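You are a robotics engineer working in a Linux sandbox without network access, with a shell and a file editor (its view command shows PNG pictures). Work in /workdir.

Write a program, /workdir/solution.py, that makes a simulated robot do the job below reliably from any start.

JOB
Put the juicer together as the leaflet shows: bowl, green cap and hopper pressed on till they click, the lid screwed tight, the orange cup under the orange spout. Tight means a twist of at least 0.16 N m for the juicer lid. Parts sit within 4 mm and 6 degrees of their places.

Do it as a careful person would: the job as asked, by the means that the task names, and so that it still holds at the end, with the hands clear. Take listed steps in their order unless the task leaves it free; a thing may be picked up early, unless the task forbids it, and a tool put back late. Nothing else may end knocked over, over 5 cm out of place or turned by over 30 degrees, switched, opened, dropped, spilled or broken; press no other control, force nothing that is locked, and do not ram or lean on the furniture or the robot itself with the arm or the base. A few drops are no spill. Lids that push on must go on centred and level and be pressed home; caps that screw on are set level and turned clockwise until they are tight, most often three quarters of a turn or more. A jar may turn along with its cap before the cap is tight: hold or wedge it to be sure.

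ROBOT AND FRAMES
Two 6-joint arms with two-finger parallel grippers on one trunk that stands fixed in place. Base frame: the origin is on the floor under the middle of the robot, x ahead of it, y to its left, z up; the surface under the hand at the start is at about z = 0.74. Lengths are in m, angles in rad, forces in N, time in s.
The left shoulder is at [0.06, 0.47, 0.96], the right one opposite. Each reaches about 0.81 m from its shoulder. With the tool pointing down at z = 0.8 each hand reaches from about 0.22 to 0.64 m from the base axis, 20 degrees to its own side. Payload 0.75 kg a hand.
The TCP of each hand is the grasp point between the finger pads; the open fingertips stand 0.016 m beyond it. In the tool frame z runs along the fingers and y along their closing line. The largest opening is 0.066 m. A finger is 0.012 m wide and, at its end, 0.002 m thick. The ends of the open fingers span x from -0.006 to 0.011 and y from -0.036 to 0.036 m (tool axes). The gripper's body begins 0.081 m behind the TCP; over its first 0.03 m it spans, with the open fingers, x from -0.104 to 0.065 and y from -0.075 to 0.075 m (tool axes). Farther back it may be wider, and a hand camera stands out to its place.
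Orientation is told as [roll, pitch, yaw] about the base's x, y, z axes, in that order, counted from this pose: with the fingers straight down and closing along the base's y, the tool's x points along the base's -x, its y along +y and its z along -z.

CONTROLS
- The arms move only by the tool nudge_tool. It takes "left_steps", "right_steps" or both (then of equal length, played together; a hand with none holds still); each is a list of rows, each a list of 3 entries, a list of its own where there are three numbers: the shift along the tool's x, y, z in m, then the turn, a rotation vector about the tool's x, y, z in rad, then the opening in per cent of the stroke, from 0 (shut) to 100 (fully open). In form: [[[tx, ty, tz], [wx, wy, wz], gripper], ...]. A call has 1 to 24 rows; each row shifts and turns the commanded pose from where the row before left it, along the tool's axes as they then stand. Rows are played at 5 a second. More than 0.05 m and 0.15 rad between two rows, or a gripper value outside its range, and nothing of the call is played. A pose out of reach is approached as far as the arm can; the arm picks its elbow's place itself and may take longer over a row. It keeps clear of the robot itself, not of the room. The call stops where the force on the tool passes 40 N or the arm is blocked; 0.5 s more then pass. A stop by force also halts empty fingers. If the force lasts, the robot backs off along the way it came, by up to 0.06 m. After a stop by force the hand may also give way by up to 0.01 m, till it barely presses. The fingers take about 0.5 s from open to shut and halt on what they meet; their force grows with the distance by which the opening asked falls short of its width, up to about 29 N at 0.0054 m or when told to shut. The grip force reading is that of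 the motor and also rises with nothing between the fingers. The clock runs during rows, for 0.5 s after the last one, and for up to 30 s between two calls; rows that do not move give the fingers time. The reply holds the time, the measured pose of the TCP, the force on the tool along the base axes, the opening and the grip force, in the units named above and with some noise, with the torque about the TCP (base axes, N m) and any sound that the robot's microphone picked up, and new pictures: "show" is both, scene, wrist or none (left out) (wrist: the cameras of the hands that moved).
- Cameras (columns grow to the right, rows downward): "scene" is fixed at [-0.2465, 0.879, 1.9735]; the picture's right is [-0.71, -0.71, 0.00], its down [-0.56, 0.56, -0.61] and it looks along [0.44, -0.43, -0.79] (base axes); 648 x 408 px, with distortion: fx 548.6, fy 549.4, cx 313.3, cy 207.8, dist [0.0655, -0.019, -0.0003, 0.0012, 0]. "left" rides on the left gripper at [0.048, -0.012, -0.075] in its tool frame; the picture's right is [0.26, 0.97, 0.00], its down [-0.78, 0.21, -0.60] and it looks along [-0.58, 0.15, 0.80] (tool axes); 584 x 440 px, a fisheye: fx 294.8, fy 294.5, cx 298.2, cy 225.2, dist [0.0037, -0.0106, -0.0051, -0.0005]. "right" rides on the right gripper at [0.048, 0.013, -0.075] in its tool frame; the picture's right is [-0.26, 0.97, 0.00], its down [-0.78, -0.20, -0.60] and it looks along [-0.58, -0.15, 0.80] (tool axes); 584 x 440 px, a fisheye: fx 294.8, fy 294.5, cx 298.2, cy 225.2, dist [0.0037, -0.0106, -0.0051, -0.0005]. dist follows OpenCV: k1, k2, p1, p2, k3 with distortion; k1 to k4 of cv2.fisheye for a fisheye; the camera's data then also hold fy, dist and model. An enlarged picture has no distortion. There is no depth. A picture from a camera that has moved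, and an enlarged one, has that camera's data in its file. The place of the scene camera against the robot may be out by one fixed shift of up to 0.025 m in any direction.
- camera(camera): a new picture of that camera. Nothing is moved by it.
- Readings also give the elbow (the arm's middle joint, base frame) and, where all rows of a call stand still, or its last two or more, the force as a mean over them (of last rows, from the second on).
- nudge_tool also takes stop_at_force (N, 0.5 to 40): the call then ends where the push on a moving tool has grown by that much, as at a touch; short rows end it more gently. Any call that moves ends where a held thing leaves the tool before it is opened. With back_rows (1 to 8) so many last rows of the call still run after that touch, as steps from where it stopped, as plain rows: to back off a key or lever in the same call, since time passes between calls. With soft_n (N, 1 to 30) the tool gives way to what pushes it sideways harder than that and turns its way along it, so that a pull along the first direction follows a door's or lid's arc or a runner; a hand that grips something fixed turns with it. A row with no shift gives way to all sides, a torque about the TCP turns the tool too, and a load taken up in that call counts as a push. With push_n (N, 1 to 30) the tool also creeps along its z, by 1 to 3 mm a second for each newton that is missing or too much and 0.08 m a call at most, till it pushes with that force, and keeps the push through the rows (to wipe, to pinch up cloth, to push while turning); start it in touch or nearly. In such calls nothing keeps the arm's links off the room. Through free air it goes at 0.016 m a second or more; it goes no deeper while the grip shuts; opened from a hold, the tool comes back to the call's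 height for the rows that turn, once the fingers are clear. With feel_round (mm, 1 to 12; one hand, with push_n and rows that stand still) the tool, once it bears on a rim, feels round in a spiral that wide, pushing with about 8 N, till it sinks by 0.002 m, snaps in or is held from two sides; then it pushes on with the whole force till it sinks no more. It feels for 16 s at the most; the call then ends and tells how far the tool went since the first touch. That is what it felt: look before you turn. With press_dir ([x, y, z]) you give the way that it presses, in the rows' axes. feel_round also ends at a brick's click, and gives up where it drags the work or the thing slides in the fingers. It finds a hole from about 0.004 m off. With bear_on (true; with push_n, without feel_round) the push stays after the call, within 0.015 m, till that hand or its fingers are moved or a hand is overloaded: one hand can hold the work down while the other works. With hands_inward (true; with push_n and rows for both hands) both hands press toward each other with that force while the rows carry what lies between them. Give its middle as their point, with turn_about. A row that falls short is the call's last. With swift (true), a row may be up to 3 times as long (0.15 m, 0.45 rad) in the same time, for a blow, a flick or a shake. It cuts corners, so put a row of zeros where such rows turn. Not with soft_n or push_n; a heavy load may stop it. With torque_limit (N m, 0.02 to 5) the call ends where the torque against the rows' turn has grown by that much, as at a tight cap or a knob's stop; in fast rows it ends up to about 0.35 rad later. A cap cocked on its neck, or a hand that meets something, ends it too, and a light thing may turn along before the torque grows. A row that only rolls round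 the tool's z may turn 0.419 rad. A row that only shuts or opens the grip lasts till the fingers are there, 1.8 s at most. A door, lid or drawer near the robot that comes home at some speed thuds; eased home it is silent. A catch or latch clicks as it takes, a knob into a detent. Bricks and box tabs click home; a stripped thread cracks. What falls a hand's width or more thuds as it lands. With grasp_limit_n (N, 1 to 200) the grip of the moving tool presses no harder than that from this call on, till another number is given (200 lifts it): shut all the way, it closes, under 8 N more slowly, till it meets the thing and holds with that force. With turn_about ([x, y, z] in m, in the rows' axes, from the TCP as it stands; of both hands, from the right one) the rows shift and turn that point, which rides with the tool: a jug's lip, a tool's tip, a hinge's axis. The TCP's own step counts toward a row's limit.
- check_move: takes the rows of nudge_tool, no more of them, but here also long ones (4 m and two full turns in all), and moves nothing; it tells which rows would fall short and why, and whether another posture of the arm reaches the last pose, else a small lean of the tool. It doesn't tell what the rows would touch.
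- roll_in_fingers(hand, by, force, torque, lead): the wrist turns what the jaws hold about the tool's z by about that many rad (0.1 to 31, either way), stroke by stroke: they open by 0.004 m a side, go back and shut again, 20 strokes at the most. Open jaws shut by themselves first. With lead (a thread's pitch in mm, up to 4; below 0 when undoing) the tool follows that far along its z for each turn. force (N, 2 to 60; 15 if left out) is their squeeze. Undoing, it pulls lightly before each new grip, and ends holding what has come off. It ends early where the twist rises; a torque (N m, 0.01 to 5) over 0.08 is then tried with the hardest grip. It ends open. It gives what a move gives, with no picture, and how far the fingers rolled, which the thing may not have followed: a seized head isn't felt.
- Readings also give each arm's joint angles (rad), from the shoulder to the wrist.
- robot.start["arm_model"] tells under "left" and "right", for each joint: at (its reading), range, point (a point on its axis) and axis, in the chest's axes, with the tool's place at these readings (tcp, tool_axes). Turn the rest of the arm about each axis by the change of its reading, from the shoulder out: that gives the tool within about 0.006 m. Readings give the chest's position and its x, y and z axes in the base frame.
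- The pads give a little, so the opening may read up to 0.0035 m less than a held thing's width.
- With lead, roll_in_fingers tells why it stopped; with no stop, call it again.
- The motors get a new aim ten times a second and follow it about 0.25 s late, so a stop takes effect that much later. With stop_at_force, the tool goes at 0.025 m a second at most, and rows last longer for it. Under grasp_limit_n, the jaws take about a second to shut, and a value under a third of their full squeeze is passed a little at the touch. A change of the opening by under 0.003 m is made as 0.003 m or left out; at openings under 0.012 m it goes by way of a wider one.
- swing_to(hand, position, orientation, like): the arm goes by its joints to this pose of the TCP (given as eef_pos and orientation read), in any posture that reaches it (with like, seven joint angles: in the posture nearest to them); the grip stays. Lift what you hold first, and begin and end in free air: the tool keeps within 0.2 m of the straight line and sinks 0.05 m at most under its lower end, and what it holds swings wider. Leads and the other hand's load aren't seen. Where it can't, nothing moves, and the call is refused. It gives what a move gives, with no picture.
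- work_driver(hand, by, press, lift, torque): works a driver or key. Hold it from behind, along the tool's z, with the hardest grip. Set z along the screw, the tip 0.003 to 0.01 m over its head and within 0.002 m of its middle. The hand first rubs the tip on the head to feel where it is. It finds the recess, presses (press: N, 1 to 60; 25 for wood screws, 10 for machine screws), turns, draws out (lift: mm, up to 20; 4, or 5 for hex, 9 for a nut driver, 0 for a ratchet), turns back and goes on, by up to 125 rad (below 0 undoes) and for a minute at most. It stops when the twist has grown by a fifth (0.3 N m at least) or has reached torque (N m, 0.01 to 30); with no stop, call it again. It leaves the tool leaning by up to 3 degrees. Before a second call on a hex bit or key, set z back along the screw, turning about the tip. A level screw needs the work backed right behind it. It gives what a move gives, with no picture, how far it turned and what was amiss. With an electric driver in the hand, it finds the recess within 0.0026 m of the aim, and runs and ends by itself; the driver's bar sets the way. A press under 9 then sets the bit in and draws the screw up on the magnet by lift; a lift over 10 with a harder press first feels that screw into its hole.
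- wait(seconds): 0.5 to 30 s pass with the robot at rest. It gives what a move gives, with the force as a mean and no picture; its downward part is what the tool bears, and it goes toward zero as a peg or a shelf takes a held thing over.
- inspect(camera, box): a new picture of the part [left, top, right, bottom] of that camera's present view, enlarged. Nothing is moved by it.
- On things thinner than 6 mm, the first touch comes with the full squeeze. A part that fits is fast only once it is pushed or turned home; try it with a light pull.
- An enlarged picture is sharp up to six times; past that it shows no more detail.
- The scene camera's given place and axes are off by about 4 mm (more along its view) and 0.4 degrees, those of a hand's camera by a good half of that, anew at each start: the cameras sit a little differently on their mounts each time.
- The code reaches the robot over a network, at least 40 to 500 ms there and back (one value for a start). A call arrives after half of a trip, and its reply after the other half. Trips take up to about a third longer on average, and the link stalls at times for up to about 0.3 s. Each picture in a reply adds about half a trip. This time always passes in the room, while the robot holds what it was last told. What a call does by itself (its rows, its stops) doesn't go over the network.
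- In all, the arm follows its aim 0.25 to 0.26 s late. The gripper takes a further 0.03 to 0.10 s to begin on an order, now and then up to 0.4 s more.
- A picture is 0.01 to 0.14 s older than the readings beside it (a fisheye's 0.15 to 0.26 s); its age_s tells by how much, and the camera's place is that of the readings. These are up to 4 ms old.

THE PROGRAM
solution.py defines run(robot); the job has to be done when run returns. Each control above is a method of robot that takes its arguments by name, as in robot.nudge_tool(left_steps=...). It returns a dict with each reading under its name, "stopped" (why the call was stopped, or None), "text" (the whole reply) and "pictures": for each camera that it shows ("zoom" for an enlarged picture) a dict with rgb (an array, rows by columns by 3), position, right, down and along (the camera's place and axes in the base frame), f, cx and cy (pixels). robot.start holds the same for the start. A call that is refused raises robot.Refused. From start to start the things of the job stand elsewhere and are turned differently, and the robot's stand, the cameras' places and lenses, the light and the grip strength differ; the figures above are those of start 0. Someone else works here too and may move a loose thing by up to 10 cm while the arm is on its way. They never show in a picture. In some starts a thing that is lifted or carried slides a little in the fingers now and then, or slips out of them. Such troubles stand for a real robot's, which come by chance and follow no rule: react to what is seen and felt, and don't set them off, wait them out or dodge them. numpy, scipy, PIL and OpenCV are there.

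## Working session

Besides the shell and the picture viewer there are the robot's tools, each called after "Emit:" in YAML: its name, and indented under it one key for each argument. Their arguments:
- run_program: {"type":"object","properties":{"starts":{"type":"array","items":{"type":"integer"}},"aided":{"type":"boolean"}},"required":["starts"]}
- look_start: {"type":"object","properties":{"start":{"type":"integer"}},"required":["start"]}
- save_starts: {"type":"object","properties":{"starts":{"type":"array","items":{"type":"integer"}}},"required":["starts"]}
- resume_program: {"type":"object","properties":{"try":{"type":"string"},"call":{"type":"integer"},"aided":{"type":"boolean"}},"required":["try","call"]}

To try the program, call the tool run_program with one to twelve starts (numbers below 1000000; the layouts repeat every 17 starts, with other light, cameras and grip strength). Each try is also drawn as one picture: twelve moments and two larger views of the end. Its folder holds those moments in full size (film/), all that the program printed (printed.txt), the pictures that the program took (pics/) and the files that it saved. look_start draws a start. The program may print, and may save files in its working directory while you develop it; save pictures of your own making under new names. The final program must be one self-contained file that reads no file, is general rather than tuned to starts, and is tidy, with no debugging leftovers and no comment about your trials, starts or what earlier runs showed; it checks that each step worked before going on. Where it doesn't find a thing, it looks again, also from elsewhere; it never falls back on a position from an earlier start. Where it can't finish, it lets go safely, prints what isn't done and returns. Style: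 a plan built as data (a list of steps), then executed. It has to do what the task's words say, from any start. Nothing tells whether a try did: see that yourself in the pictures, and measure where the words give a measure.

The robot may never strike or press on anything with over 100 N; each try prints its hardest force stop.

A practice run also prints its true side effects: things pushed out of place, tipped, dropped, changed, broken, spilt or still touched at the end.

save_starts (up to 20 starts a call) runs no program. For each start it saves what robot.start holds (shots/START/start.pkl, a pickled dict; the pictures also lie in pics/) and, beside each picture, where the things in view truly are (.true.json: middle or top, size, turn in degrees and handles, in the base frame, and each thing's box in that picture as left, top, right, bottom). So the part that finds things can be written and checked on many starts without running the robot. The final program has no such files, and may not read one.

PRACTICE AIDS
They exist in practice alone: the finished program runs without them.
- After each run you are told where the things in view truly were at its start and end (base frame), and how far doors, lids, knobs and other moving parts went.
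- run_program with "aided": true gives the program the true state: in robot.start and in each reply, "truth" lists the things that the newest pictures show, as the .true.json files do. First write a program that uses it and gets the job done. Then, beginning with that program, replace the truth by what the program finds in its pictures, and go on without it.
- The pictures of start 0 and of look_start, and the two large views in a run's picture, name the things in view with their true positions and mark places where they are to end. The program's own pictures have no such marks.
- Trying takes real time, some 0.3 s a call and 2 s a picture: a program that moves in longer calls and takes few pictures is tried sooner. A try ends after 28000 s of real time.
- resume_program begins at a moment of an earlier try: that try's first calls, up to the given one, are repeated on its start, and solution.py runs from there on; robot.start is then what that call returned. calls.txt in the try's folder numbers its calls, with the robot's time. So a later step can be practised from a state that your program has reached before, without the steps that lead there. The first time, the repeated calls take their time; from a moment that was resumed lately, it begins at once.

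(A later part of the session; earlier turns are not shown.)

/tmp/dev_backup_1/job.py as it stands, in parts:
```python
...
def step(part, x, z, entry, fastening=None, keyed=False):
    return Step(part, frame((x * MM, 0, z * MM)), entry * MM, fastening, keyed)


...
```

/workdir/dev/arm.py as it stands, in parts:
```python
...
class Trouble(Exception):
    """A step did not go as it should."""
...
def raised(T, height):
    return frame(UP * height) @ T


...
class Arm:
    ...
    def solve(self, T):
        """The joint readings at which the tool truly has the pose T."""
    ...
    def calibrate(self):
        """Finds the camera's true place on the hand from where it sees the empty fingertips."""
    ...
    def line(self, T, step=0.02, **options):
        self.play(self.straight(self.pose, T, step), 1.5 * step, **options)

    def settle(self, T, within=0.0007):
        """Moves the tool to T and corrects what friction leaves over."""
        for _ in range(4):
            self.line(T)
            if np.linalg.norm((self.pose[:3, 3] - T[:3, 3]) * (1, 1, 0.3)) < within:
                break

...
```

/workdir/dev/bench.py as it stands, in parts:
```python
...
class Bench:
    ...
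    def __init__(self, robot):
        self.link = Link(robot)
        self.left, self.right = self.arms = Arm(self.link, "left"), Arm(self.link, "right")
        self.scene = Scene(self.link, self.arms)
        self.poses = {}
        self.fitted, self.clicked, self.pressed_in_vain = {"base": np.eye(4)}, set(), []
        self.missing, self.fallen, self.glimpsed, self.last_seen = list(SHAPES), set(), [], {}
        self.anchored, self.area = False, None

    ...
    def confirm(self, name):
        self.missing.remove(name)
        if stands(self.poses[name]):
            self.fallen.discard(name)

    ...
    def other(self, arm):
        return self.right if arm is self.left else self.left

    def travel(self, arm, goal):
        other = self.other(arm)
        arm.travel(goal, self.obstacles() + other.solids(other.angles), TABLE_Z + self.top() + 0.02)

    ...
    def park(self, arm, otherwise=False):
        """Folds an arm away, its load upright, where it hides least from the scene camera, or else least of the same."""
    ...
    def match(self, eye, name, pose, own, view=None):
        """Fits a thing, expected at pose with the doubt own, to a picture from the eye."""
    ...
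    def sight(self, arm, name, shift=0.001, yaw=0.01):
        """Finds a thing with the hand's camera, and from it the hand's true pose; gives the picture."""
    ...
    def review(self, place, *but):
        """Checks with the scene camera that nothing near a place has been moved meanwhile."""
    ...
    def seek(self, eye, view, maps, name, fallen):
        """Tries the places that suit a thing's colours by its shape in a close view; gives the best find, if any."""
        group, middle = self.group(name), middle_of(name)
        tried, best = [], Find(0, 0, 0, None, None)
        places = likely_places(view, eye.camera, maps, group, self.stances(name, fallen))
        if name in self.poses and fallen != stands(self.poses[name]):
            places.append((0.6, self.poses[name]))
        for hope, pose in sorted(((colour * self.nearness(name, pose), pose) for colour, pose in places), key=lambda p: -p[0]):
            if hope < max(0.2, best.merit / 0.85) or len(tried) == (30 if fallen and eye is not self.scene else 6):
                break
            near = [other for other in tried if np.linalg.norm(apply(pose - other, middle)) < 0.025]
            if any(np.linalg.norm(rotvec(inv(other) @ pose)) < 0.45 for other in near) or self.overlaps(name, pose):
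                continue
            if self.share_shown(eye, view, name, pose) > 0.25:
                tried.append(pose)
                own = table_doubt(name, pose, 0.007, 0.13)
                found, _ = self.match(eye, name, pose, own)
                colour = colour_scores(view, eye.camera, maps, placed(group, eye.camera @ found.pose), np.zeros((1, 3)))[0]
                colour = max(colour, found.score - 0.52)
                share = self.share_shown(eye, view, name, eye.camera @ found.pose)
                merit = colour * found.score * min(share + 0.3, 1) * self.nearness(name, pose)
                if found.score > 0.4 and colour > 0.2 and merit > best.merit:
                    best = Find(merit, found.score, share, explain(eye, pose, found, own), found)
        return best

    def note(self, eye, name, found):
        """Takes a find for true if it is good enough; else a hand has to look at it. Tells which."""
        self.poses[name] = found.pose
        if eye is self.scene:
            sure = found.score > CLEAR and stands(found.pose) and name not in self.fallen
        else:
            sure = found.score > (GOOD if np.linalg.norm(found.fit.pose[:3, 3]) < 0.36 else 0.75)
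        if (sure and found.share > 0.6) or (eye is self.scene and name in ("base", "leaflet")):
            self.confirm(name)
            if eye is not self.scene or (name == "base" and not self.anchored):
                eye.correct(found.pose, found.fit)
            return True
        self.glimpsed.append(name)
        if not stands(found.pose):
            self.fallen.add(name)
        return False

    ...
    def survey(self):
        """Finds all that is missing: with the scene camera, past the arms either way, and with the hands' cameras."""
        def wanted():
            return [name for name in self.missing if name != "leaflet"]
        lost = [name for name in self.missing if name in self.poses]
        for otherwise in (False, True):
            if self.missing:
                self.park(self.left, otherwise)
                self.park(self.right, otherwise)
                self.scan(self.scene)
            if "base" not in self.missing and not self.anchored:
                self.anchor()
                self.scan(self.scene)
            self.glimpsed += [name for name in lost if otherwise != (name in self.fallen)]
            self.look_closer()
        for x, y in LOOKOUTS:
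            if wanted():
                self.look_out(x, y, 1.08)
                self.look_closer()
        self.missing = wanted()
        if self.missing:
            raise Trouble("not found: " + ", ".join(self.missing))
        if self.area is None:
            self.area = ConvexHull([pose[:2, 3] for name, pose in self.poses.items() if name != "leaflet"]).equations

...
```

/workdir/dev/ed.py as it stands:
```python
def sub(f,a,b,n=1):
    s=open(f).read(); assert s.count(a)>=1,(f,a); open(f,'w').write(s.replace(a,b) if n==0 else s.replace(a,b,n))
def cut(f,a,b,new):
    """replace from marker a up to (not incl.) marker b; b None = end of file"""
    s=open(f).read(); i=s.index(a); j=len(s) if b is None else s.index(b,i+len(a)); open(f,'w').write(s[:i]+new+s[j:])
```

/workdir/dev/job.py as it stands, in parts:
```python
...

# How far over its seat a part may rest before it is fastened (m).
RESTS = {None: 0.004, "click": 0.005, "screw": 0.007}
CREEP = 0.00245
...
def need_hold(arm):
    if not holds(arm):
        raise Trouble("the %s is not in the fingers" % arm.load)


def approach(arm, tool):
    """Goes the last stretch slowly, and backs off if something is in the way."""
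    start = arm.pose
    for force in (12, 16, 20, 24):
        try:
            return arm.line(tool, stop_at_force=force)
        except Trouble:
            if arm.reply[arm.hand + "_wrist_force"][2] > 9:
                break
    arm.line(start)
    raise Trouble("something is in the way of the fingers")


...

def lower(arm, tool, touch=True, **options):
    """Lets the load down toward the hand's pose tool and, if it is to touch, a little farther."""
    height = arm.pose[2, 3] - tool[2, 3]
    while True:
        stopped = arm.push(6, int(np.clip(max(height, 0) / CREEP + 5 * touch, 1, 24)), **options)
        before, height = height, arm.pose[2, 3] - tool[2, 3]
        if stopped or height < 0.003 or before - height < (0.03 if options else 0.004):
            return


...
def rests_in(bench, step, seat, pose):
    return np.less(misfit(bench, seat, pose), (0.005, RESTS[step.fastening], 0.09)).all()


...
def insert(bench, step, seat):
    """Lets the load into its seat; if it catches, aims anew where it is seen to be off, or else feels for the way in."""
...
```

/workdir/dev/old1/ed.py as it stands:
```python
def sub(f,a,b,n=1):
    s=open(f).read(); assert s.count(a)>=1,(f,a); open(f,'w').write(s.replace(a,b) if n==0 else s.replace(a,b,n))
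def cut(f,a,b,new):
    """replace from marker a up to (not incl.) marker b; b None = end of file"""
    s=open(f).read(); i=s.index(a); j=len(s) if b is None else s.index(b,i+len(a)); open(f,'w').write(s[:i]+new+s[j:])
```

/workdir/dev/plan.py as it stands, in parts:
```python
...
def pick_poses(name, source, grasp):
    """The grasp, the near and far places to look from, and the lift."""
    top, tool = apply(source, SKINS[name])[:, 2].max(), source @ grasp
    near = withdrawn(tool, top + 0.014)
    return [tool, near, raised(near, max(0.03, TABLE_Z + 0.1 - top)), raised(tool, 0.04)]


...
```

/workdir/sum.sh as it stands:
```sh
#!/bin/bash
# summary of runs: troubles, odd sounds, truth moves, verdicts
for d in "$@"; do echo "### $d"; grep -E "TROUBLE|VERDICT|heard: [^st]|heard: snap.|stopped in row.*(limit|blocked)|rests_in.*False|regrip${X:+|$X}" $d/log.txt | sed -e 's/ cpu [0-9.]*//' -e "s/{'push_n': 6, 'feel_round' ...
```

View /workdir/v/a.png

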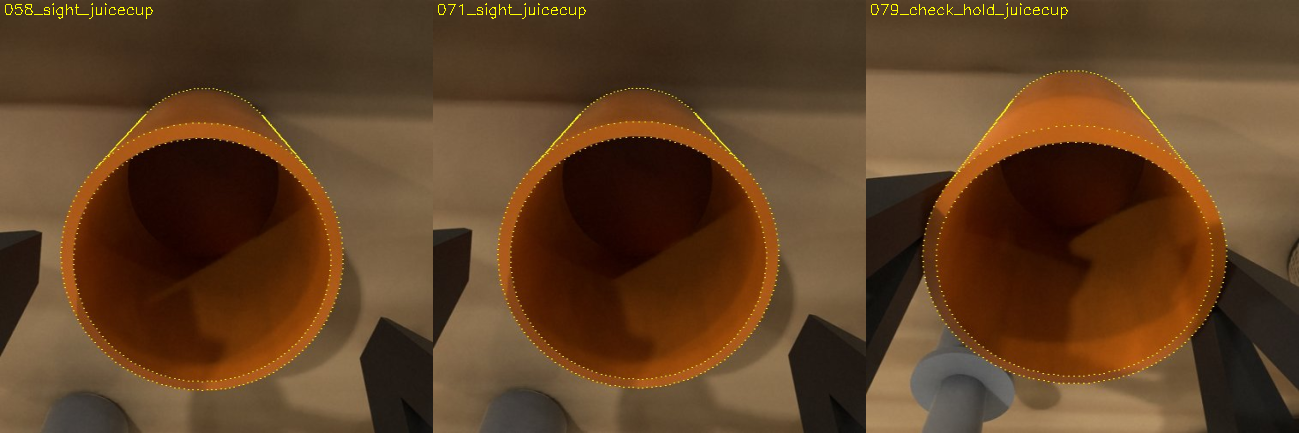

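```bash
cd /workdir/dev; python - <<'E'
from ed import *
cut('job.py','def approach(arm, tool):','def lower(','''def approach(bench, arm, name, grasp):
    """Aims from close by and goes the last stretch slowly; friction or a touch may stop that, and then it aims again."""
    def poses():
        return pick_poses(name, bench.poses[name], grasp)
    arm.settle(poses()[1], 0.002)
    for force in (13, 20, 27):
        bench.sight(arm, name)
        arm.settle(poses()[1], 0.001)
        with suppress(Trouble):
            return arm.line(poses()[0], stop_at_force=force)
        arm.settle(poses()[1], 0.002)
    raise Trouble("something is in the way of the fingers")


def pick(bench, move, name):
    """Takes up a part, unless it turns out to stand so far off that the move has to be planned anew."""
    arm, grip, planned = move.arm, move.grip, bench.poses[name]
    bench.park(bench.other(arm))
    arm.opening = grip.opening * MM
    bench.travel(arm, arm.solve(pick_poses(name, planned, move.grasp)[2]))
    if not arm.calibrated:
        arm.calibrate()
    bench.sight(arm, name, 0.011, 0.06)
    bench.review(planned[:3, 3], name)
    if np.abs(bench.poses[name] - planned)[:3, 3].max() > 0.02:
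        return
    approach(bench, arm, name, move.grasp)
    arm.grip(0, grasp_limit_n=grip.force)
    arm.load, arm.hold, arm.manner = name, inv(arm.pose) @ bench.poses.pop(name), grip
    bench.last_seen.pop(name, None)
    arm.line(raised(arm.pose, 0.04), 0.01)
    need_hold(arm)


''')
sub('bench.py','colour = max(colour, found.score - 0.52)','colour = max(colour, found.score - 0.3)')
sub('bench.py','''        self.missing, self.fallen, self.glimpsed, self.last_seen = list(SHAPES), set(), [], {}
''','''        self.missing, self.fallen, self.glimpsed = list(SHAPES), set(), []
        self.last_seen, self.best_glimpse = {}, {}
''')
sub('bench.py','''        self.missing.remove(name)
''','''        self.missing.remove(name)
        self.best_glimpse.pop(name, None)
''')
sub('bench.py','''        self.glimpsed.append(name)
''','''        self.glimpsed.append(name)
        self.best_glimpse[name] = max(found, self.best_glimpse.get(name, found), key=lambda find: find.merit)
''')
sub('bench.py','''        self.missing = wanted()
        if self.missing:
''','''        for name in set(wanted()) & set(self.best_glimpse):
            self.poses[name] = self.best_glimpse[name].pose
            self.confirm(name)
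        self.missing = wanted()
        if self.missing:
''')
sub('bench.py','''"""Finds all that is missing: with the scene camera, past the arms either way, and with the hands' cameras."""''','''"""Finds all that is missing: with the scene camera, past the arms either way, and with the hands' cameras.

        What stays in doubt is taken to be where it was best seen; the hand looks again before it grasps.
        """''')
E
cat > ../r.sh <<'E'
#!/bin/bash
cd /workdir/runs; W=${W:-170} ../sum.sh $1_* | uniq -c | cut -c7- | sed 's/^1 //' | grep -v "rests_in"; grep -h "rests_in.*False" $1_*/log.txt | sed -E 's/.*REL ([a-z ]+) est.*/\1/' | sort | uniq -c | tr '\n' ' '; echo; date
E
chmod +x ../r.sh
```

```text
(no output)
```

Emit:
run_program:
  starts: [58,62,63,64,65,66,67]
  aided: true

```text
start 58: the program ran to its end; ended at 656 s after 491 calls; force stops 0; side effects: none; picture: runs/050_start58/film.png
truly, at the start (base frame, m): juicer base middle [0.447, 0.2, 0.802], turned -90.0 degrees; juice cup middle [0.308, -0.043, 0.779], turned -32.0 degrees; pulp cup middle [0.314, -0.181, 0.779], turned 107.0 degrees; wiper frame middle [0.669, 0.512, 0.775], turned -91.0 degrees; juicer strainer middle [0.446, -0.098, 0.782], turned -179.0 degrees; juicer auger middle [0.577, 0.115, 0.787], turned 82.0 degrees; food pusher middle [0.32, 0.15, 0.786], turned -113.0 degrees; juicer bowl middle [0.284, 0.493, 0.77], turned -90.0 degrees; drip stop cap middle [0.389, -0.003, 0.751], turned -92.0 degrees; juicer lid middle [0.494, 0.449, 0.792], turned -87.0 degrees; juicer hopper middle [0.453, -0.314, 0.758], turned 1.0 degrees; juicer leaflet middle [0.736, 0.161, 0.873], turned -92.0 degrees
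truly, at the end (base frame, m): juicer base middle [0.447, 0.2, 0.802], turned -90.0 degrees; juice cup middle [0.448, 0.081, 0.791], turned -47.0 degrees; pulp cup middle [0.447, 0.318, 0.791], turned 106.0 degrees; wiper frame middle [0.447, 0.202, 0.875], turned 133.0 degrees; juicer strainer middle [0.447, 0.201, 0.883], turned 165.0 degrees; juicer auger middle [0.446, 0.2, 0.891], turned 37.0 degrees; food pusher middle [0.448, 0.202, 0.995], turned -115.0 degrees; juicer bowl middle [0.459, 0.197, 0.865], turned -90.0 degrees; drip stop cap middle [0.447, 0.108, 0.874], turned -138.0 degrees; juicer lid middle [0.447, 0.2, 0.938], turned -147.0 degrees; juicer hopper middle [0.447, 0.2, 0.997], turned 28.0 degrees; white bake box lid flap middle [0.407, -0.943, 0.741], turned to 0.0 degrees (shut 90.0, open 0.0); white bake box left lid wing middle [0.311, -1.041, 0.741], turned to 0.0 degrees (shut 90.0, open 0.0); white bake box lid middle [0.407, -1.044, 0.741], turned to 0.0 degrees (shut 90.0, open 0.0); white bake box right lid wing middle [0.503, -1.041, 0.741], turned to 0.0 degrees (shut 90.0, open 0.0); white bake box back wall middle [0.407, -1.15, 0.741], turned to -0.0 degrees (shut 90.0, open 0.0)
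truly, parts that move: white bake box lid flap turns from 90 (shut) to 0 (open) degrees: 0 at the start, 0 to 0 on the way, 0 at the end; white bake box left lid wing turns from 90 (shut) to 0 (open) degrees: 0 at the start, 0 to 0 on the way, 0 at the end; white bake box lid turns from 90 (shut) to 0 (open) degrees: 0 at the start, 0 to 0 on the way, 0 at the end; white bake box right lid wing turns from 90 (shut) to 0 (open) degrees: 0 at the start, 0 to 0 on the way, 0 at the end; white bake box left back ear turns from 90 (shut) to 0 (open) degrees: 0 at the start, 0 to 0 on the way, 0 at the end; white bake box back wall turns from 90 (shut) to 0 (open) degrees: -0 at the start, -0 to -0 on the way, -0 at the end
lid: the left arm was stopped in row 7 (left hand): the held thing left the tool
hopper: the hopper is not where it was
The juicer is put together.

start 62: the program ran to its end; ended at 678 s after 482 calls; force stops 0; side effects: none; picture: runs/050_start62/film.png
truly, at the start (base frame, m): juicer base middle [0.473, 0.311, 0.802], turned 44.0 degrees; juice cup middle [0.361, -0.033, 0.779], turned 73.0 degrees; pulp cup middle [0.436, -0.137, 0.779], turned 107.0 degrees; wiper frame middle [0.639, 0.751, 0.775], turned -168.0 degrees; juicer strainer middle [0.562, 0.018, 0.782], turned -90.0 degrees; juicer auger middle [0.437, 0.095, 0.787], turned 90.0 degrees; food pusher middle [0.322, 0.07, 0.786], turned 102.0 degrees; juicer bowl middle [0.384, 0.664, 0.77], turned -98.0 degrees; drip stop cap middle [0.3, -0.127, 0.751], turned 164.0 degrees; juicer lid middle [0.565, 0.575, 0.792], turned -89.0 degrees; juicer hopper middle [0.616, -0.16, 0.758], turned -115.0 degrees
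truly, at the end (base frame, m): juicer base middle [0.473, 0.311, 0.802], turned 44.0 degrees; juice cup middle [0.559, 0.391, 0.791], turned 162.0 degrees; pulp cup middle [0.39, 0.228, 0.791], turned -164.0 degrees; wiper frame middle [0.472, 0.31, 0.875], turned -108.0 degrees; juicer strainer middle [0.473, 0.309, 0.883], turned -101.0 degrees; juicer auger middle [0.474, 0.31, 0.891], turned 142.0 degrees; food pusher middle [0.472, 0.309, 0.995], turned 117.0 degrees; juicer bowl middle [0.467, 0.322, 0.865], turned 44.0 degrees; drip stop cap middle [0.54, 0.374, 0.874], turned -93.0 degrees; juicer lid middle [0.473, 0.311, 0.938], turned -149.0 degrees; juicer hopper middle [0.473, 0.311, 0.997], turned -107.0 degrees
hopper: the hopper is not where it was
The juicer is put together.

start 63: the program ran to its end; ended at 892 s after 551 calls; force stops 0; side effects: none; picture: runs/050_start63/film.png
truly, at the start (base frame, m): juicer base middle [0.451, 0.24, 0.802], turned 2.0 degrees; juice cup middle [0.408, -0.161, 0.779], turned 107.0 degrees; pulp cup middle [0.317, -0.189, 0.779], turned 169.0 degrees; wiper frame middle [0.609, 0.639, 0.775], turned -116.0 degrees; juicer strainer middle [0.519, 0.011, 0.782], turned -142.0 degrees; juicer auger middle [0.556, -0.111, 0.787], turned -16.0 degrees; food pusher middle [0.448, -0.379, 0.786], turned -166.0 degrees; juicer bowl middle [0.357, 0.503, 0.77], turned -87.0 degrees; drip stop cap middle [0.447, -0.09, 0.751], turned -39.0 degrees; juicer lid middle [0.538, 0.474, 0.792], turned -180.0 degrees; juicer hopper middle [0.609, -0.229, 0.758], turned 112.0 degrees
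truly, at the end (base frame, m): juicer base middle [0.451, 0.24, 0.802], turned 2.0 degrees; juice cup middle [0.571, 0.244, 0.791], turned 19.0 degrees; pulp cup middle [0.335, 0.236, 0.791], turned -113.0 degrees; wiper frame middle [0.452, 0.242, 0.875], turned -118.0 degrees; juicer strainer middle [0.451, 0.24, 0.883], turned 139.0 degrees; juicer auger middle [0.45, 0.24, 0.891], turned 45.0 degrees; food pusher middle [0.452, 0.242, 0.995], turned -68.0 degrees; juicer bowl middle [0.454, 0.252, 0.865], turned 2.0 degrees; drip stop cap middle [0.543, 0.243, 0.874], turned -96.0 degrees; juicer lid middle [0.451, 0.24, 0.938], turned 116.0 degrees; juicer hopper middle [0.451, 0.24, 0.997], turned 154.0 degrees; white bake box lid flap middle [0.457, -0.993, 0.741], turned to 0.0 degrees (shut 90.0, open 0.0); white bake box left lid wing middle [0.361, -1.091, 0.741], turned to 0.0 degrees (shut 90.0, open 0.0); white bake box lid middle [0.457, -1.095, 0.741], turned to 0.0 degrees (shut 90.0, open 0.0); white bake box right lid wing middle [0.553, -1.091, 0.741], turned to 0.0 degrees (shut 90.0, open 0.0); white bake box left back ear middle [0.351, -1.201, 0.741], turned to 0.0 degrees (shut 90.0, open 0.0)
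truly, parts that move: white bake box lid flap turns from 90 (shut) to 0 (open) degrees: 0 at the start, 0 to 0 on the way, 0 at the end; white bake box left lid wing turns from 90 (shut) to 0 (open) degrees: 0 at the start, 0 to 0 on the way, 0 at the end; white bake box lid turns from 90 (shut) to 0 (open) degrees: 0 at the start, 0 to 0 on the way, 0 at the end; white bake box right lid wing turns from 90 (shut) to 0 (open) degrees: 0 at the start, 0 to 0 on the way, 0 at the end; white bake box left back ear turns from 90 (shut) to 0 (open) degrees: 0 at the start, 0 to 0 on the way, 0 at the end
pulp cup: the left arm was stopped in row 7 (left hand): the held thing left the tool
The juicer is put together.

start 64: the program ran to its end; ended at 509 s after 394 calls; force stops 0; side effects: none; picture: runs/050_start64/film.png
truly, at the start (base frame, m): juicer base middle [0.446, 0.296, 0.802], turned -96.0 degrees; juice cup middle [0.319, 0.058, 0.779], turned -121.0 degrees; pulp cup middle [0.336, -0.112, 0.779], turned -69.0 degrees; wiper frame middle [0.559, 0.769, 0.775], turned 110.0 degrees; juicer strainer middle [0.559, 0.042, 0.782], turned 97.0 degrees; juicer auger middle [0.289, 0.229, 0.787], turned -59.0 degrees; food pusher middle [0.445, 0.067, 0.786], turned 17.0 degrees; juicer bowl middle [0.323, 0.647, 0.77], turned -78.0 degrees; drip stop cap middle [0.314, 0.341, 0.751], turned 77.0 degrees; juicer lid middle [0.504, 0.551, 0.792], turned -92.0 degrees; juicer hopper middle [0.563, -0.193, 0.758], turned 137.0 degrees; juicer leaflet middle [0.73, 0.355, 0.873], turned -78.0 degrees
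truly, at the end (base frame, m): juicer base middle [0.446, 0.296, 0.802], turned -96.0 degrees; juice cup middle [0.434, 0.178, 0.791], turned -140.0 degrees; pulp cup middle [0.459, 0.412, 0.791], turned -59.0 degrees; wiper frame middle [0.445, 0.294, 0.875], turned 104.0 degrees; juicer strainer middle [0.446, 0.297, 0.883], turned -180.0 degrees; juicer auger middle [0.445, 0.297, 0.891], turned -34.0 degrees; food pusher middle [0.447, 0.296, 0.995], turned 27.0 degrees; juicer bowl middle [0.458, 0.292, 0.865], turned -97.0 degrees; drip stop cap middle [0.435, 0.205, 0.874], turned 44.0 degrees; juicer lid middle [0.446, 0.296, 0.938], turned -157.0 degrees; juicer hopper middle [0.446, 0.296, 0.997], turned -125.0 degrees
The juicer is put together.

start 65: the program ran to its end; ended at 701 s after 496 calls; force stops 0; side effects: none; picture: runs/050_start65/film.png
truly, at the start (base frame, m): juicer base middle [0.43, 0.301, 0.802], turned 14.0 degrees; juice cup middle [0.393, -0.265, 0.779], turned 136.0 degrees; pulp cup middle [0.312, -0.165, 0.779], turned -69.0 degrees; wiper frame middle [0.408, 0.757, 0.775], turned -172.0 degrees; juicer strainer middle [0.472, 0.093, 0.782], turned 132.0 degrees; juicer auger middle [0.279, -0.047, 0.787], turned -25.0 degrees; food pusher middle [0.511, -0.036, 0.786], turned -96.0 degrees; juicer bowl middle [0.305, 0.552, 0.77], turned -98.0 degrees; drip stop cap middle [0.321, 0.134, 0.751], turned 157.0 degrees; juicer lid middle [0.624, 0.569, 0.792], turned -86.0 degrees; juicer hopper middle [0.543, -0.218, 0.758], turned 78.0 degrees
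truly, at the end (base frame, m): juicer base middle [0.43, 0.3, 0.802], turned 14.0 degrees; juice cup middle [0.545, 0.327, 0.791], turned 121.0 degrees; pulp cup middle [0.315, 0.272, 0.791], turned 4.0 degrees; wiper frame middle [0.432, 0.3, 0.875], turned 126.0 degrees; juicer strainer middle [0.43, 0.3, 0.883], turned 177.0 degrees; juicer auger middle [0.429, 0.3, 0.891], turned 49.0 degrees; food pusher middle [0.429, 0.3, 0.995], turned -54.0 degrees; juicer bowl middle [0.43, 0.313, 0.865], turned 15.0 degrees; drip stop cap middle [0.519, 0.324, 0.875], turned -131.0 degrees; juicer lid middle [0.43, 0.301, 0.938], turned -17.0 degrees; juicer hopper middle [0.43, 0.301, 0.997], turned -168.0 degrees
hopper: the hopper sits badly
pusher: the pusher is not where it was
The juicer is put together.

start 66: the program ran to its end; ended at 901 s after 604 calls; force stops 0; side effects: none; picture: runs/050_start66/film.png
truly, at the start (base frame, m): juicer base middle [0.348, 0.106, 0.802], turned 2.0 degrees; juice cup middle [0.43, -0.099, 0.779], turned 155.0 degrees; pulp cup middle [0.265, -0.261, 0.779], turned -49.0 degrees; wiper frame middle [0.529, 0.566, 0.775], turned -33.0 degrees; juicer strainer middle [0.616, -0.155, 0.782], turned -22.0 degrees; juicer auger middle [0.328, -0.052, 0.787], turned 178.0 degrees; food pusher middle [0.42, -0.215, 0.786], turned 121.0 degrees; juicer bowl middle [0.276, 0.425, 0.77], turned -105.0 degrees; drip stop cap middle [0.338, -0.155, 0.751], turned -127.0 degrees; juicer lid middle [0.494, 0.352, 0.792], turned 151.0 degrees; juicer hopper middle [0.509, -0.339, 0.758], turned 164.0 degrees; juicer leaflet middle [0.704, 0.139, 0.873], turned -90.0 degrees
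truly, at the end (base frame, m): juicer base middle [0.348, 0.105, 0.802], turned 2.0 degrees; juice cup middle [0.467, 0.109, 0.791], turned -56.0 degrees; pulp cup middle [0.229, 0.099, 0.791], turned 146.0 degrees; wiper frame middle [0.348, 0.105, 0.875], turned -105.0 degrees; juicer strainer middle [0.349, 0.105, 0.883], turned 12.0 degrees; juicer auger middle [0.349, 0.105, 0.891], turned -179.0 degrees; food pusher middle [0.349, 0.104, 0.995], turned 153.0 degrees; juicer bowl middle [0.351, 0.118, 0.865], turned 2.0 degrees; drip stop cap middle [0.44, 0.109, 0.874], turned 164.0 degrees; juicer lid middle [0.348, 0.105, 0.938], turned 93.0 degrees; juicer hopper middle [0.348, 0.105, 0.997], turned 170.0 degrees; white bake box lid flap middle [0.357, -0.993, 0.741], turned to 0.0 degrees (shut 90.0, open 0.0); white bake box lid middle [0.357, -1.094, 0.741], turned to 0.0 degrees (shut 90.0, open 0.0); white bake box left lid wing middle [0.261, -1.091, 0.741], turned to 0.0 degrees (shut 90.0, open 0.0); white bake box right lid wing middle [0.453, -1.091, 0.741], turned to 0.0 degrees (shut 90.0, open 0.0); white bake box back wall middle [0.357, -1.201, 0.741], turned to -0.0 degrees (shut 90.0, open 0.0)
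truly, parts that move: white bake box lid flap turns from 90 (shut) to 0 (open) degrees: 0 at the start, 0 to 0 on the way, 0 at the end; white bake box lid turns from 90 (shut) to 0 (open) degrees: 0 at the start, 0 to 0 on the way, 0 at the end; white bake box left lid wing turns from 90 (shut) to 0 (open) degrees: 0 at the start, 0 to 0 on the way, 0 at the end; white bake box right lid wing turns from 90 (shut) to 0 (open) degrees: 0 at the start, 0 to 0 on the way, 0 at the end; white bake box back wall turns from 90 (shut) to 0 (open) degrees: -0 at the start, -0 to -0 on the way, -0 at the end
The juicer is put together.

start 67: the program ran to its end; ended at 671 s after 471 calls; force stops 0; side effects: none; picture: runs/050_start67/film.png
truly, at the start (base frame, m): juicer base middle [0.437, 0.203, 0.802], turned -93.0 degrees; juice cup middle [0.308, -0.126, 0.779], turned 171.0 degrees; pulp cup middle [0.288, -0.282, 0.779], turned -52.0 degrees; wiper frame middle [0.479, 0.713, 0.775], turned 30.0 degrees; juicer strainer middle [0.545, -0.051, 0.782], turned -70.0 degrees; juicer auger middle [0.268, 0.106, 0.787], turned -105.0 degrees; food pusher middle [0.249, -0.032, 0.786], turned 124.0 degrees; juicer bowl middle [0.273, 0.513, 0.77], turned -103.0 degrees; drip stop cap middle [0.314, 0.258, 0.751], turned 23.0 degrees; juicer lid middle [0.455, 0.478, 0.792], turned -96.0 degrees; juicer hopper middle [0.501, -0.253, 0.758], turned -117.0 degrees
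truly, at the end (base frame, m): juicer base middle [0.438, 0.203, 0.802], turned -93.0 degrees; juice cup middle [0.432, 0.086, 0.791], turned 138.0 degrees; pulp cup middle [0.445, 0.322, 0.791], turned -32.0 degrees; wiper frame middle [0.437, 0.204, 0.875], turned -40.0 degrees; juicer strainer middle [0.439, 0.202, 0.883], turned 16.0 degrees; juicer auger middle [0.437, 0.205, 0.891], turned -66.0 degrees; food pusher middle [0.438, 0.204, 0.995], turned 103.0 degrees; juicer bowl middle [0.449, 0.2, 0.865], turned -93.0 degrees; drip stop cap middle [0.433, 0.111, 0.874], turned -100.0 degrees; juicer lid middle [0.438, 0.203, 0.938], turned -162.0 degrees; juicer hopper middle [0.438, 0.203, 0.997], turned -117.0 degrees
The juicer is put together.
```

```bash
/workdir/r.sh 050
```

```text
### 050_start58
!! lid the left arm was stopped in row 7 (left hand): the held thing left the tool
!! hopper the hopper is not where it was
VERDICT OK [] snaps 3 t 656.2 
### 050_start62
!! hopper the hopper is not where it was
VERDICT OK [] snaps 3 t 677.9 
### 050_start63
!! pulp cup the left arm was stopped in row 7 (left hand): the held thing left the tool
VERDICT OK [] snaps 3 t 891.8 
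### 050_start64
VERDICT OK [] snaps 3 t 508.7 
### 050_start65
   [375 t=526.0] feel: [-0.0025, 0.0046, -0.0007] | heard: pop
!! hopper the hopper sits badly
!! pusher the pusher is not where it was
VERDICT OK [] snaps 4 t 701.1 
### 050_start66
VERDICT OK [] snaps 3 t 900.9 
### 050_start67
VERDICT OK [] snaps 3 t 670.5 
      7 cap       3 hopper       2 wiper 
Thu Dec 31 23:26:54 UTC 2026
```

```bash
cd /workdir/runs; grep -hE "(offer|rests_in).*REL (cap|hopper|wiper)" 050_*/log.txt | sed -E 's/ cpu [0-9.]+//; s/ t=[0-9.]+//; s/ +/ /g' | cut -c1-110 | grep -B1 -A2 False | grep -v "^--"; sed -n '/== hopper call 3[5-6]/,/== pusher/p' 050_start65/log.txt | grep -vE "review|seek" | tail -42 | cut -c1-150
```

```text
 offer [220] REL wiper est [-0. -0.9 58.8] true [ 2. 3. 43.7] tilt 8
 rests_in [222] False 7.7 REL wiper est [ 4.6 6.1 42.9] true [ 2. 2. 33.7] tilt 8
 rests_in [227] True 1.0 REL wiper est [ 1. 0.6 -5.9] true [ 2. -0. -6.3] tilt 1
 rests_in [231] True 0.5 REL wiper est [0.1 0.7 0.5] true [ 0. 2. -0.3] tilt 0
 offer [229] REL cap est [-0.8 1.2 12.9] true [ 0. 2.6 12. ] tilt 3
 rests_in [231] False 2.9 REL cap est [-0.3 2.4 11.4] true [0. 2.6 9. ] tilt 3
 rests_in [240] False 0.9 REL cap est [ 3.8 0.5 10.6] true [5. 2.6 9. ] tilt 0
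 rests_in [245] False 1.9 REL cap est [ 2.5 -0.3 10.8] true [4. 1.6 9. ] tilt 5
 rests_in [249] False 3.1 REL cap est [-3.8 1.3 10.8] true [-4. 1.6 8. ] tilt 3
 rests_in [257] True 0.8 REL cap est [-0.1 -1.2 2.6] true [1. 0.6 1. ] tilt 1
 offer [288] REL wiper est [ 0.1 1.9 59.2] true [ 1. 2. 58.7] tilt 0
 rests_in [291] False 5.5 REL wiper est [ 1.1 2. 38.7] true [ 0. -1. 32.7] tilt 6
 rests_in [302] True 0.3 REL wiper est [ 0.4 0.6 -9.3] true [ 1. 2. -9.3] tilt 0
 rests_in [306] True 0.6 REL wiper est [-0.4 0.6 0.1] true [ 0. 1. -0.3] tilt 0
 offer [154] REL cap est [ 0.4 -0.2 12.3] true [-0.5 0.5 13. ] tilt 0
 rests_in [157] False 3.4 REL cap est [0.3 0.6 8. ] true [-0.5 -0.5 6. ] tilt 4
 rests_in [159] True 1.9 REL cap est [0.1 0.8 3.2] true [-1.5 -0.5 1. ] tilt 2
 offer [194] REL wiper est [-0.3 -0.9 59.1] true [-0. -1. 58.7] tilt 0
 offer [372] REL hopper est [-1.8 -2.2 14.3] true [-2. -2. 13.8] tilt 0
 rests_in [374] False 0.7 REL hopper est [ 0.4 -0.7 11. ] true [ 0. -1. 10.8] tilt 1
 rests_in [376] True 2.5 REL hopper est [-3.9 1.2 3.2] true [-5. 2. -0.2] tilt 3
 rests_in [379] False 16.4 REL hopper est [ 0.2 -0.2 6. ] true [ -4. 3. -11.2] tilt 16
 offer [402] REL hopper est [ 0.4 0.4 16.2] true [ 1. 1. 16.8] tilt 0
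 rests_in [404] True 2.1 REL hopper est [0.6 0.1 0.9] true [ 1. 0. -0.2] tilt 2
 offer [306] REL cap est [ 0.7 0.2 12.7] true [ 0.1 -0.7 13. ] tilt 1
 rests_in [308] False 6.3 REL cap est [-0.3 -0.7 3.1] true [ 1.1 -1.7 1. ] tilt 6
 rests_in [310] True 0.4 REL cap est [ 0.3 -0.6 2.7] true [ 0.1 -1.7 2. ] tilt 1
 rests_in [319] True 0.1 REL cap est [ 0. -0.5 2.6] true [ 0.1 -1.6 2. ] tilt 0
 offer [531] REL hopper est [-1.6 -0.6 15.9] true [-1. -1. 15.8] tilt 0
 rests_in [534] False 0.9 REL hopper est [-0.2 -0.2 10.7] true [ 0. -1. 9.8] tilt 1
 rests_in [536] True 0.7 REL hopper est [0.4 0.3 1.4] true [0. 0. 0.8] tilt 1
 rests_in [539] True 0.2 REL hopper est [ 0.1 -0.2 0.2] true [0. 0. 1.8] tilt 0
 offer [178] REL cap est [ 0.5 0.1 11.5] true [ 2.6 0.8 12. ] tilt 0
 rests_in [181] False 0.8 REL cap est [-0.1 0. 7.4] true [ 2.6 -0.2 7. ] tilt 1
 rests_in [183] True 1.4 REL cap est [-0.6 0. 1.9] true [ 1.6 -0.2 1. ] tilt 1
 rests_in [192] True 1.1 REL cap est [ 0.4 -0.3 1.5] true [ 1.6 -0.2 2. ] tilt 0
   [379] look_in_seat hopper 0.37 n=433 d=[-2.5 -1.7  6. ] [-3.8  2.7  0. ]
   [379] look_in_seat hopper 0.87 n=400 d=[-0.2 -0.1  6. ] [-7.8 14.5  0. ]
  rests_in [379 t=529.5] cpu 0.0 False 16.4 REL hopper est [ 0.2 -0.2  6. ] true [ -4.    3.  -11.2] tilt 16
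!! TROUBLE hopper the hopper sits badly
  recover [379 t=529.5] cpu 0.0 
== hopper call 379 t=529.5
  plan_route [379 t=529.5] cpu 0.3 left cost 1.19 direct True tilt 41 target [431.3 302.3 978.2] 0
   [381] sight hopper 0.90 n=810 d=[ 1.6 -1.  -3.9] [-1.6  1.6  0.3]
   [384] sight hopper 0.85 n=955 d=[0.2 0.4 1.3] [-0.1  0.1 -0.1]
   [389] check_hold hopper 0.85 n=652 d=[ 0.6 -0.4  0.4] [-2.4  1.6  1. ]
  pick [389 t=545.0] cpu 2.2 w 0.0004 f 33.2
== hopper call 389 t=545.0
  plan_route [389 t=545.0] cpu 0.0 left cost 0.51 direct True tilt 40 target [431.3 302.3 978.2] 0
  vantage [389 t=545.0] cpu 0.0 0.70 shift [0. 0.]
   [391] check_hold hopper 0.86 n=653 d=[ 0. -0. -0.] [ 0. -0.  0.]
   [392] sight base 0.64 n=2633 d=[ 1.9 -1.8 -0.1] [-0.3 -0.1  0.7]
   [395] check_hold hopper 0.86 n=652 d=[-0.  0.  0.] [-0.  0.  0.]
   [396] sight base 0.62 n=2680 d=[ 0.5 -0.1  0.7] [-0. -0. -0.]
  offer [402 t=556.4] cpu 2.5 REL hopper est [ 0.4  0.4 16.2] true [ 1.   1.  16.8] tilt 0
  lower [403 t=559.2] cpu 0.0 {} F [-0.4 -4.  12.3] w 0.0
   [404] check_hold hopper 0.85 n=670 d=[1.  0.1 0.9] [-0.6 -1.3  0.4]
  rests_in [404 t=559.2] cpu 0.0 True 2.1 REL hopper est [0.6 0.1 0.9] true [ 1.   0.  -0.2] tilt 2
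   [407] sight base 0.61 n=2317 d=[-0.9 -0.1  1.4] [-0.1 -0.2  0.2]
   [407] look_in_seat hopper 0.81 n=455 d=[ 0.2 -0.1  0.2] [-0.1 -0.1  0. ]
  rests_in [407 t=562.8] cpu 0.0 True 0.1 REL hopper est [0.  0.2 0.2] true [-1.   1.   2.8] tilt 0
== hopper call 407 t=562.8
   [409] sight base 0.68 n=924 d=[ 0.8  2.1 -3.1] [-0.1  0.4  0.5]
    push 8 z 886.3 F [-3.1  0.6 12.7] q5 -1.84 Tz 0.08
    push 15 z 886.3 F [-8.2  1.9 19.3] q5 -1.86 Tz 0.18
   [414 t=576.4] {'push_n': 21} heard: snap
    push 21 z 886.0 F [-12.8   4.9  27.3] q5 -1.88 Tz 0.17
  press [416 t=578.9] cpu 2.5 bowl snaps 3
== hopper call 416 t=578.9
   [418] sight base 0.71 n=1468 d=[-5.6  1.7  3.5] [ 0.8  1.2 -0.9]
    push 8 z 1008.7 F [ 5.7 -2.8 10.9] q5 0.09 Tz 0.0
    push 15 z 1008.6 F [ 5.3 -2.6 17.1] q5 0.09 Tz 0.03
    push 21 z 1007.5 F [ 1.7 -1.8 22. ] q5 0.09 Tz 0.06
   [427 t=595.0] {'push_n': 26} heard: snap
    push 26 z 1007.5 F [-0.2 -0.9 31.1] q5 0.09 Tz 0.01
  press [429 t=597.4] cpu 1.0 hopper snaps 4
== hopper call 429 t=597.4
== pusher call 429 t=597.4
```

```bash
cd /workdir/runs; python - <<'E'
import re,glob,collections,numpy as np
S=collections.defaultdict(list)
for f in glob.glob('04[169]*/log.txt')+glob.glob('05*/log.txt'):
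    for l in open(f):
        m=re.match(r'  rests_in.* True ([\d.]+) REL ([a-z ]+) est \[(.*?)\] true \[(.*?)\] tilt (\d+)',l)
        if m:
            e=np.array(m[3].split(),float); t=np.array(m[4].split(),float)
            S[m[2]].append((np.hypot(*e[:2]),np.hypot(*t[:2]),e[2],float(m[1])))
np.set_printoptions(precision=1,suppress=True)
for p,v in S.items(): v=np.array(v); print(p,len(v),'est aside',np.sort(v[:,0])[-4:],'true',np.sort(v[:,1])[-3:],'z',np.sort(v[:,2])[-3:],'tilt',np.sort(v[:,3])[-3:])
E
```

```text
juice cup 46 est aside [1.6 1.6 1.9 2.4] true [2.4 3.  3.2] z [1.8 2.2 3.3] tilt [1.5 1.7 2.6]
pulp cup 44 est aside [1.6 1.6 1.7 1.8] true [2.8 2.9 3. ] z [1.1 1.1 1.2] tilt [1.1 1.1 1.3]
bowl 44 est aside [1.3 1.4 1.4 1.8] true [2.1 2.3 2.3] z [1.8 2.  2.4] tilt [0.8 0.8 0.8]
cap 28 est aside [1.2 1.3 1.4 1.6] true [1.6 1.6 1.7] z [4.3 4.5 4.6] tilt [2.2 2.3 3.7]
wiper 44 est aside [2.1 2.1 2.2 2.3] true [2.2 2.2 2.2] z [1.1 2.7 3.7] tilt [1.1 1.2 1.5]
strainer 42 est aside [1.7 1.7 1.7 2. ] true [2.2 2.2 2.8] z [2.  2.1 3.4] tilt [0.9 1.8 1.9]
auger 42 est aside [3.1 3.6 3.6 3.7] true [2.2 2.2 2.8] z [1.5 1.6 1.9] tilt [1.6 1.9 2.2]
lid 21 est aside [1.  1.3 1.5 1.6] true [0. 0. 1.] z [3.9 5.1 5.3] tilt [0.6 0.6 1. ]
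hopper 45 est aside [1.8 2.3 2.5 4.1] true [1.4 2.2 5.4] z [1.8 2.3 3.2] tilt [2.3 2.5 3. ]
pusher 42 est aside [2.  2.  2.3 2.5] true [2.2 2.2 2.2] z [1.8 2.  2.1] tilt [0.6 0.7 0.7]
```

```bash
cd /workdir; ls v | head -50; ls runs/050_start64/o | grep leaf; python - <<'E'
import sys; sys.path.insert(0,'dev')
from ed import *
sub('dev/job.py','''# How far over its seat a part may rest before it is fastened (m).
RESTS = {None: 0.004, "click": 0.005, "screw": 0.007}''','''# How far from its seat a part may rest before it is fastened: sideways and upward (m), and by its tilt (rad).
RESTS = {None: (0.005, 0.004, 0.09), "click": (0.003, 0.005, 0.09), "screw": (0.003, 0.007, 0.09)}''')
sub('dev/job.py','(0.005, RESTS[step.fastening], 0.09)','RESTS[step.fastening]')
E
```

```text
a.jpg
a.png
b.png
b_auger_0.png
b_auger_1.png
b_auger_2.png
b_auger_3.png
b_auger_4.png
b_base_0.png
b_base_1.png
b_base_10.png
b_base_11.png
b_base_12.png
b_base_13.png
b_base_14.png
b_base_15.png
b_base_16.png
b_base_17.png
b_base_18.png
b_base_19.png
b_base_2.png
b_base_20.png
b_base_21.png
b_base_22.png
b_base_23.png
b_base_3.png
b_base_4.png
b_base_5.png
b_base_6.png
b_base_7.png
b_base_8.png
b_base_9.png
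b_bowl_0.png
b_bowl_1.png
b_bowl_10.png
b_bowl_11.png
b_bowl_12.png
b_bowl_2.png
b_bowl_3.png
b_bowl_4.png
b_bowl_5.png
b_bowl_6.png
b_bowl_7.png
b_bowl_8.png
b_bowl_9.png
b_cap_0.png
b_cap_1.png
b_cap_2.png
b_cap_3.png
b_cap_4.png
018_seek_leaflet.jpg
019_seek_leaflet.jpg
020_seek_leaflet.jpg
```

```bash
cd /workdir; ls v | grep -i -E "leaf|lf"; python -c "
import cv2
im=cv2.imread('runs/050_start64/o/018_seek_leaflet.jpg'); print(im.shape)"
```

```text
(411, 648, 3)
```

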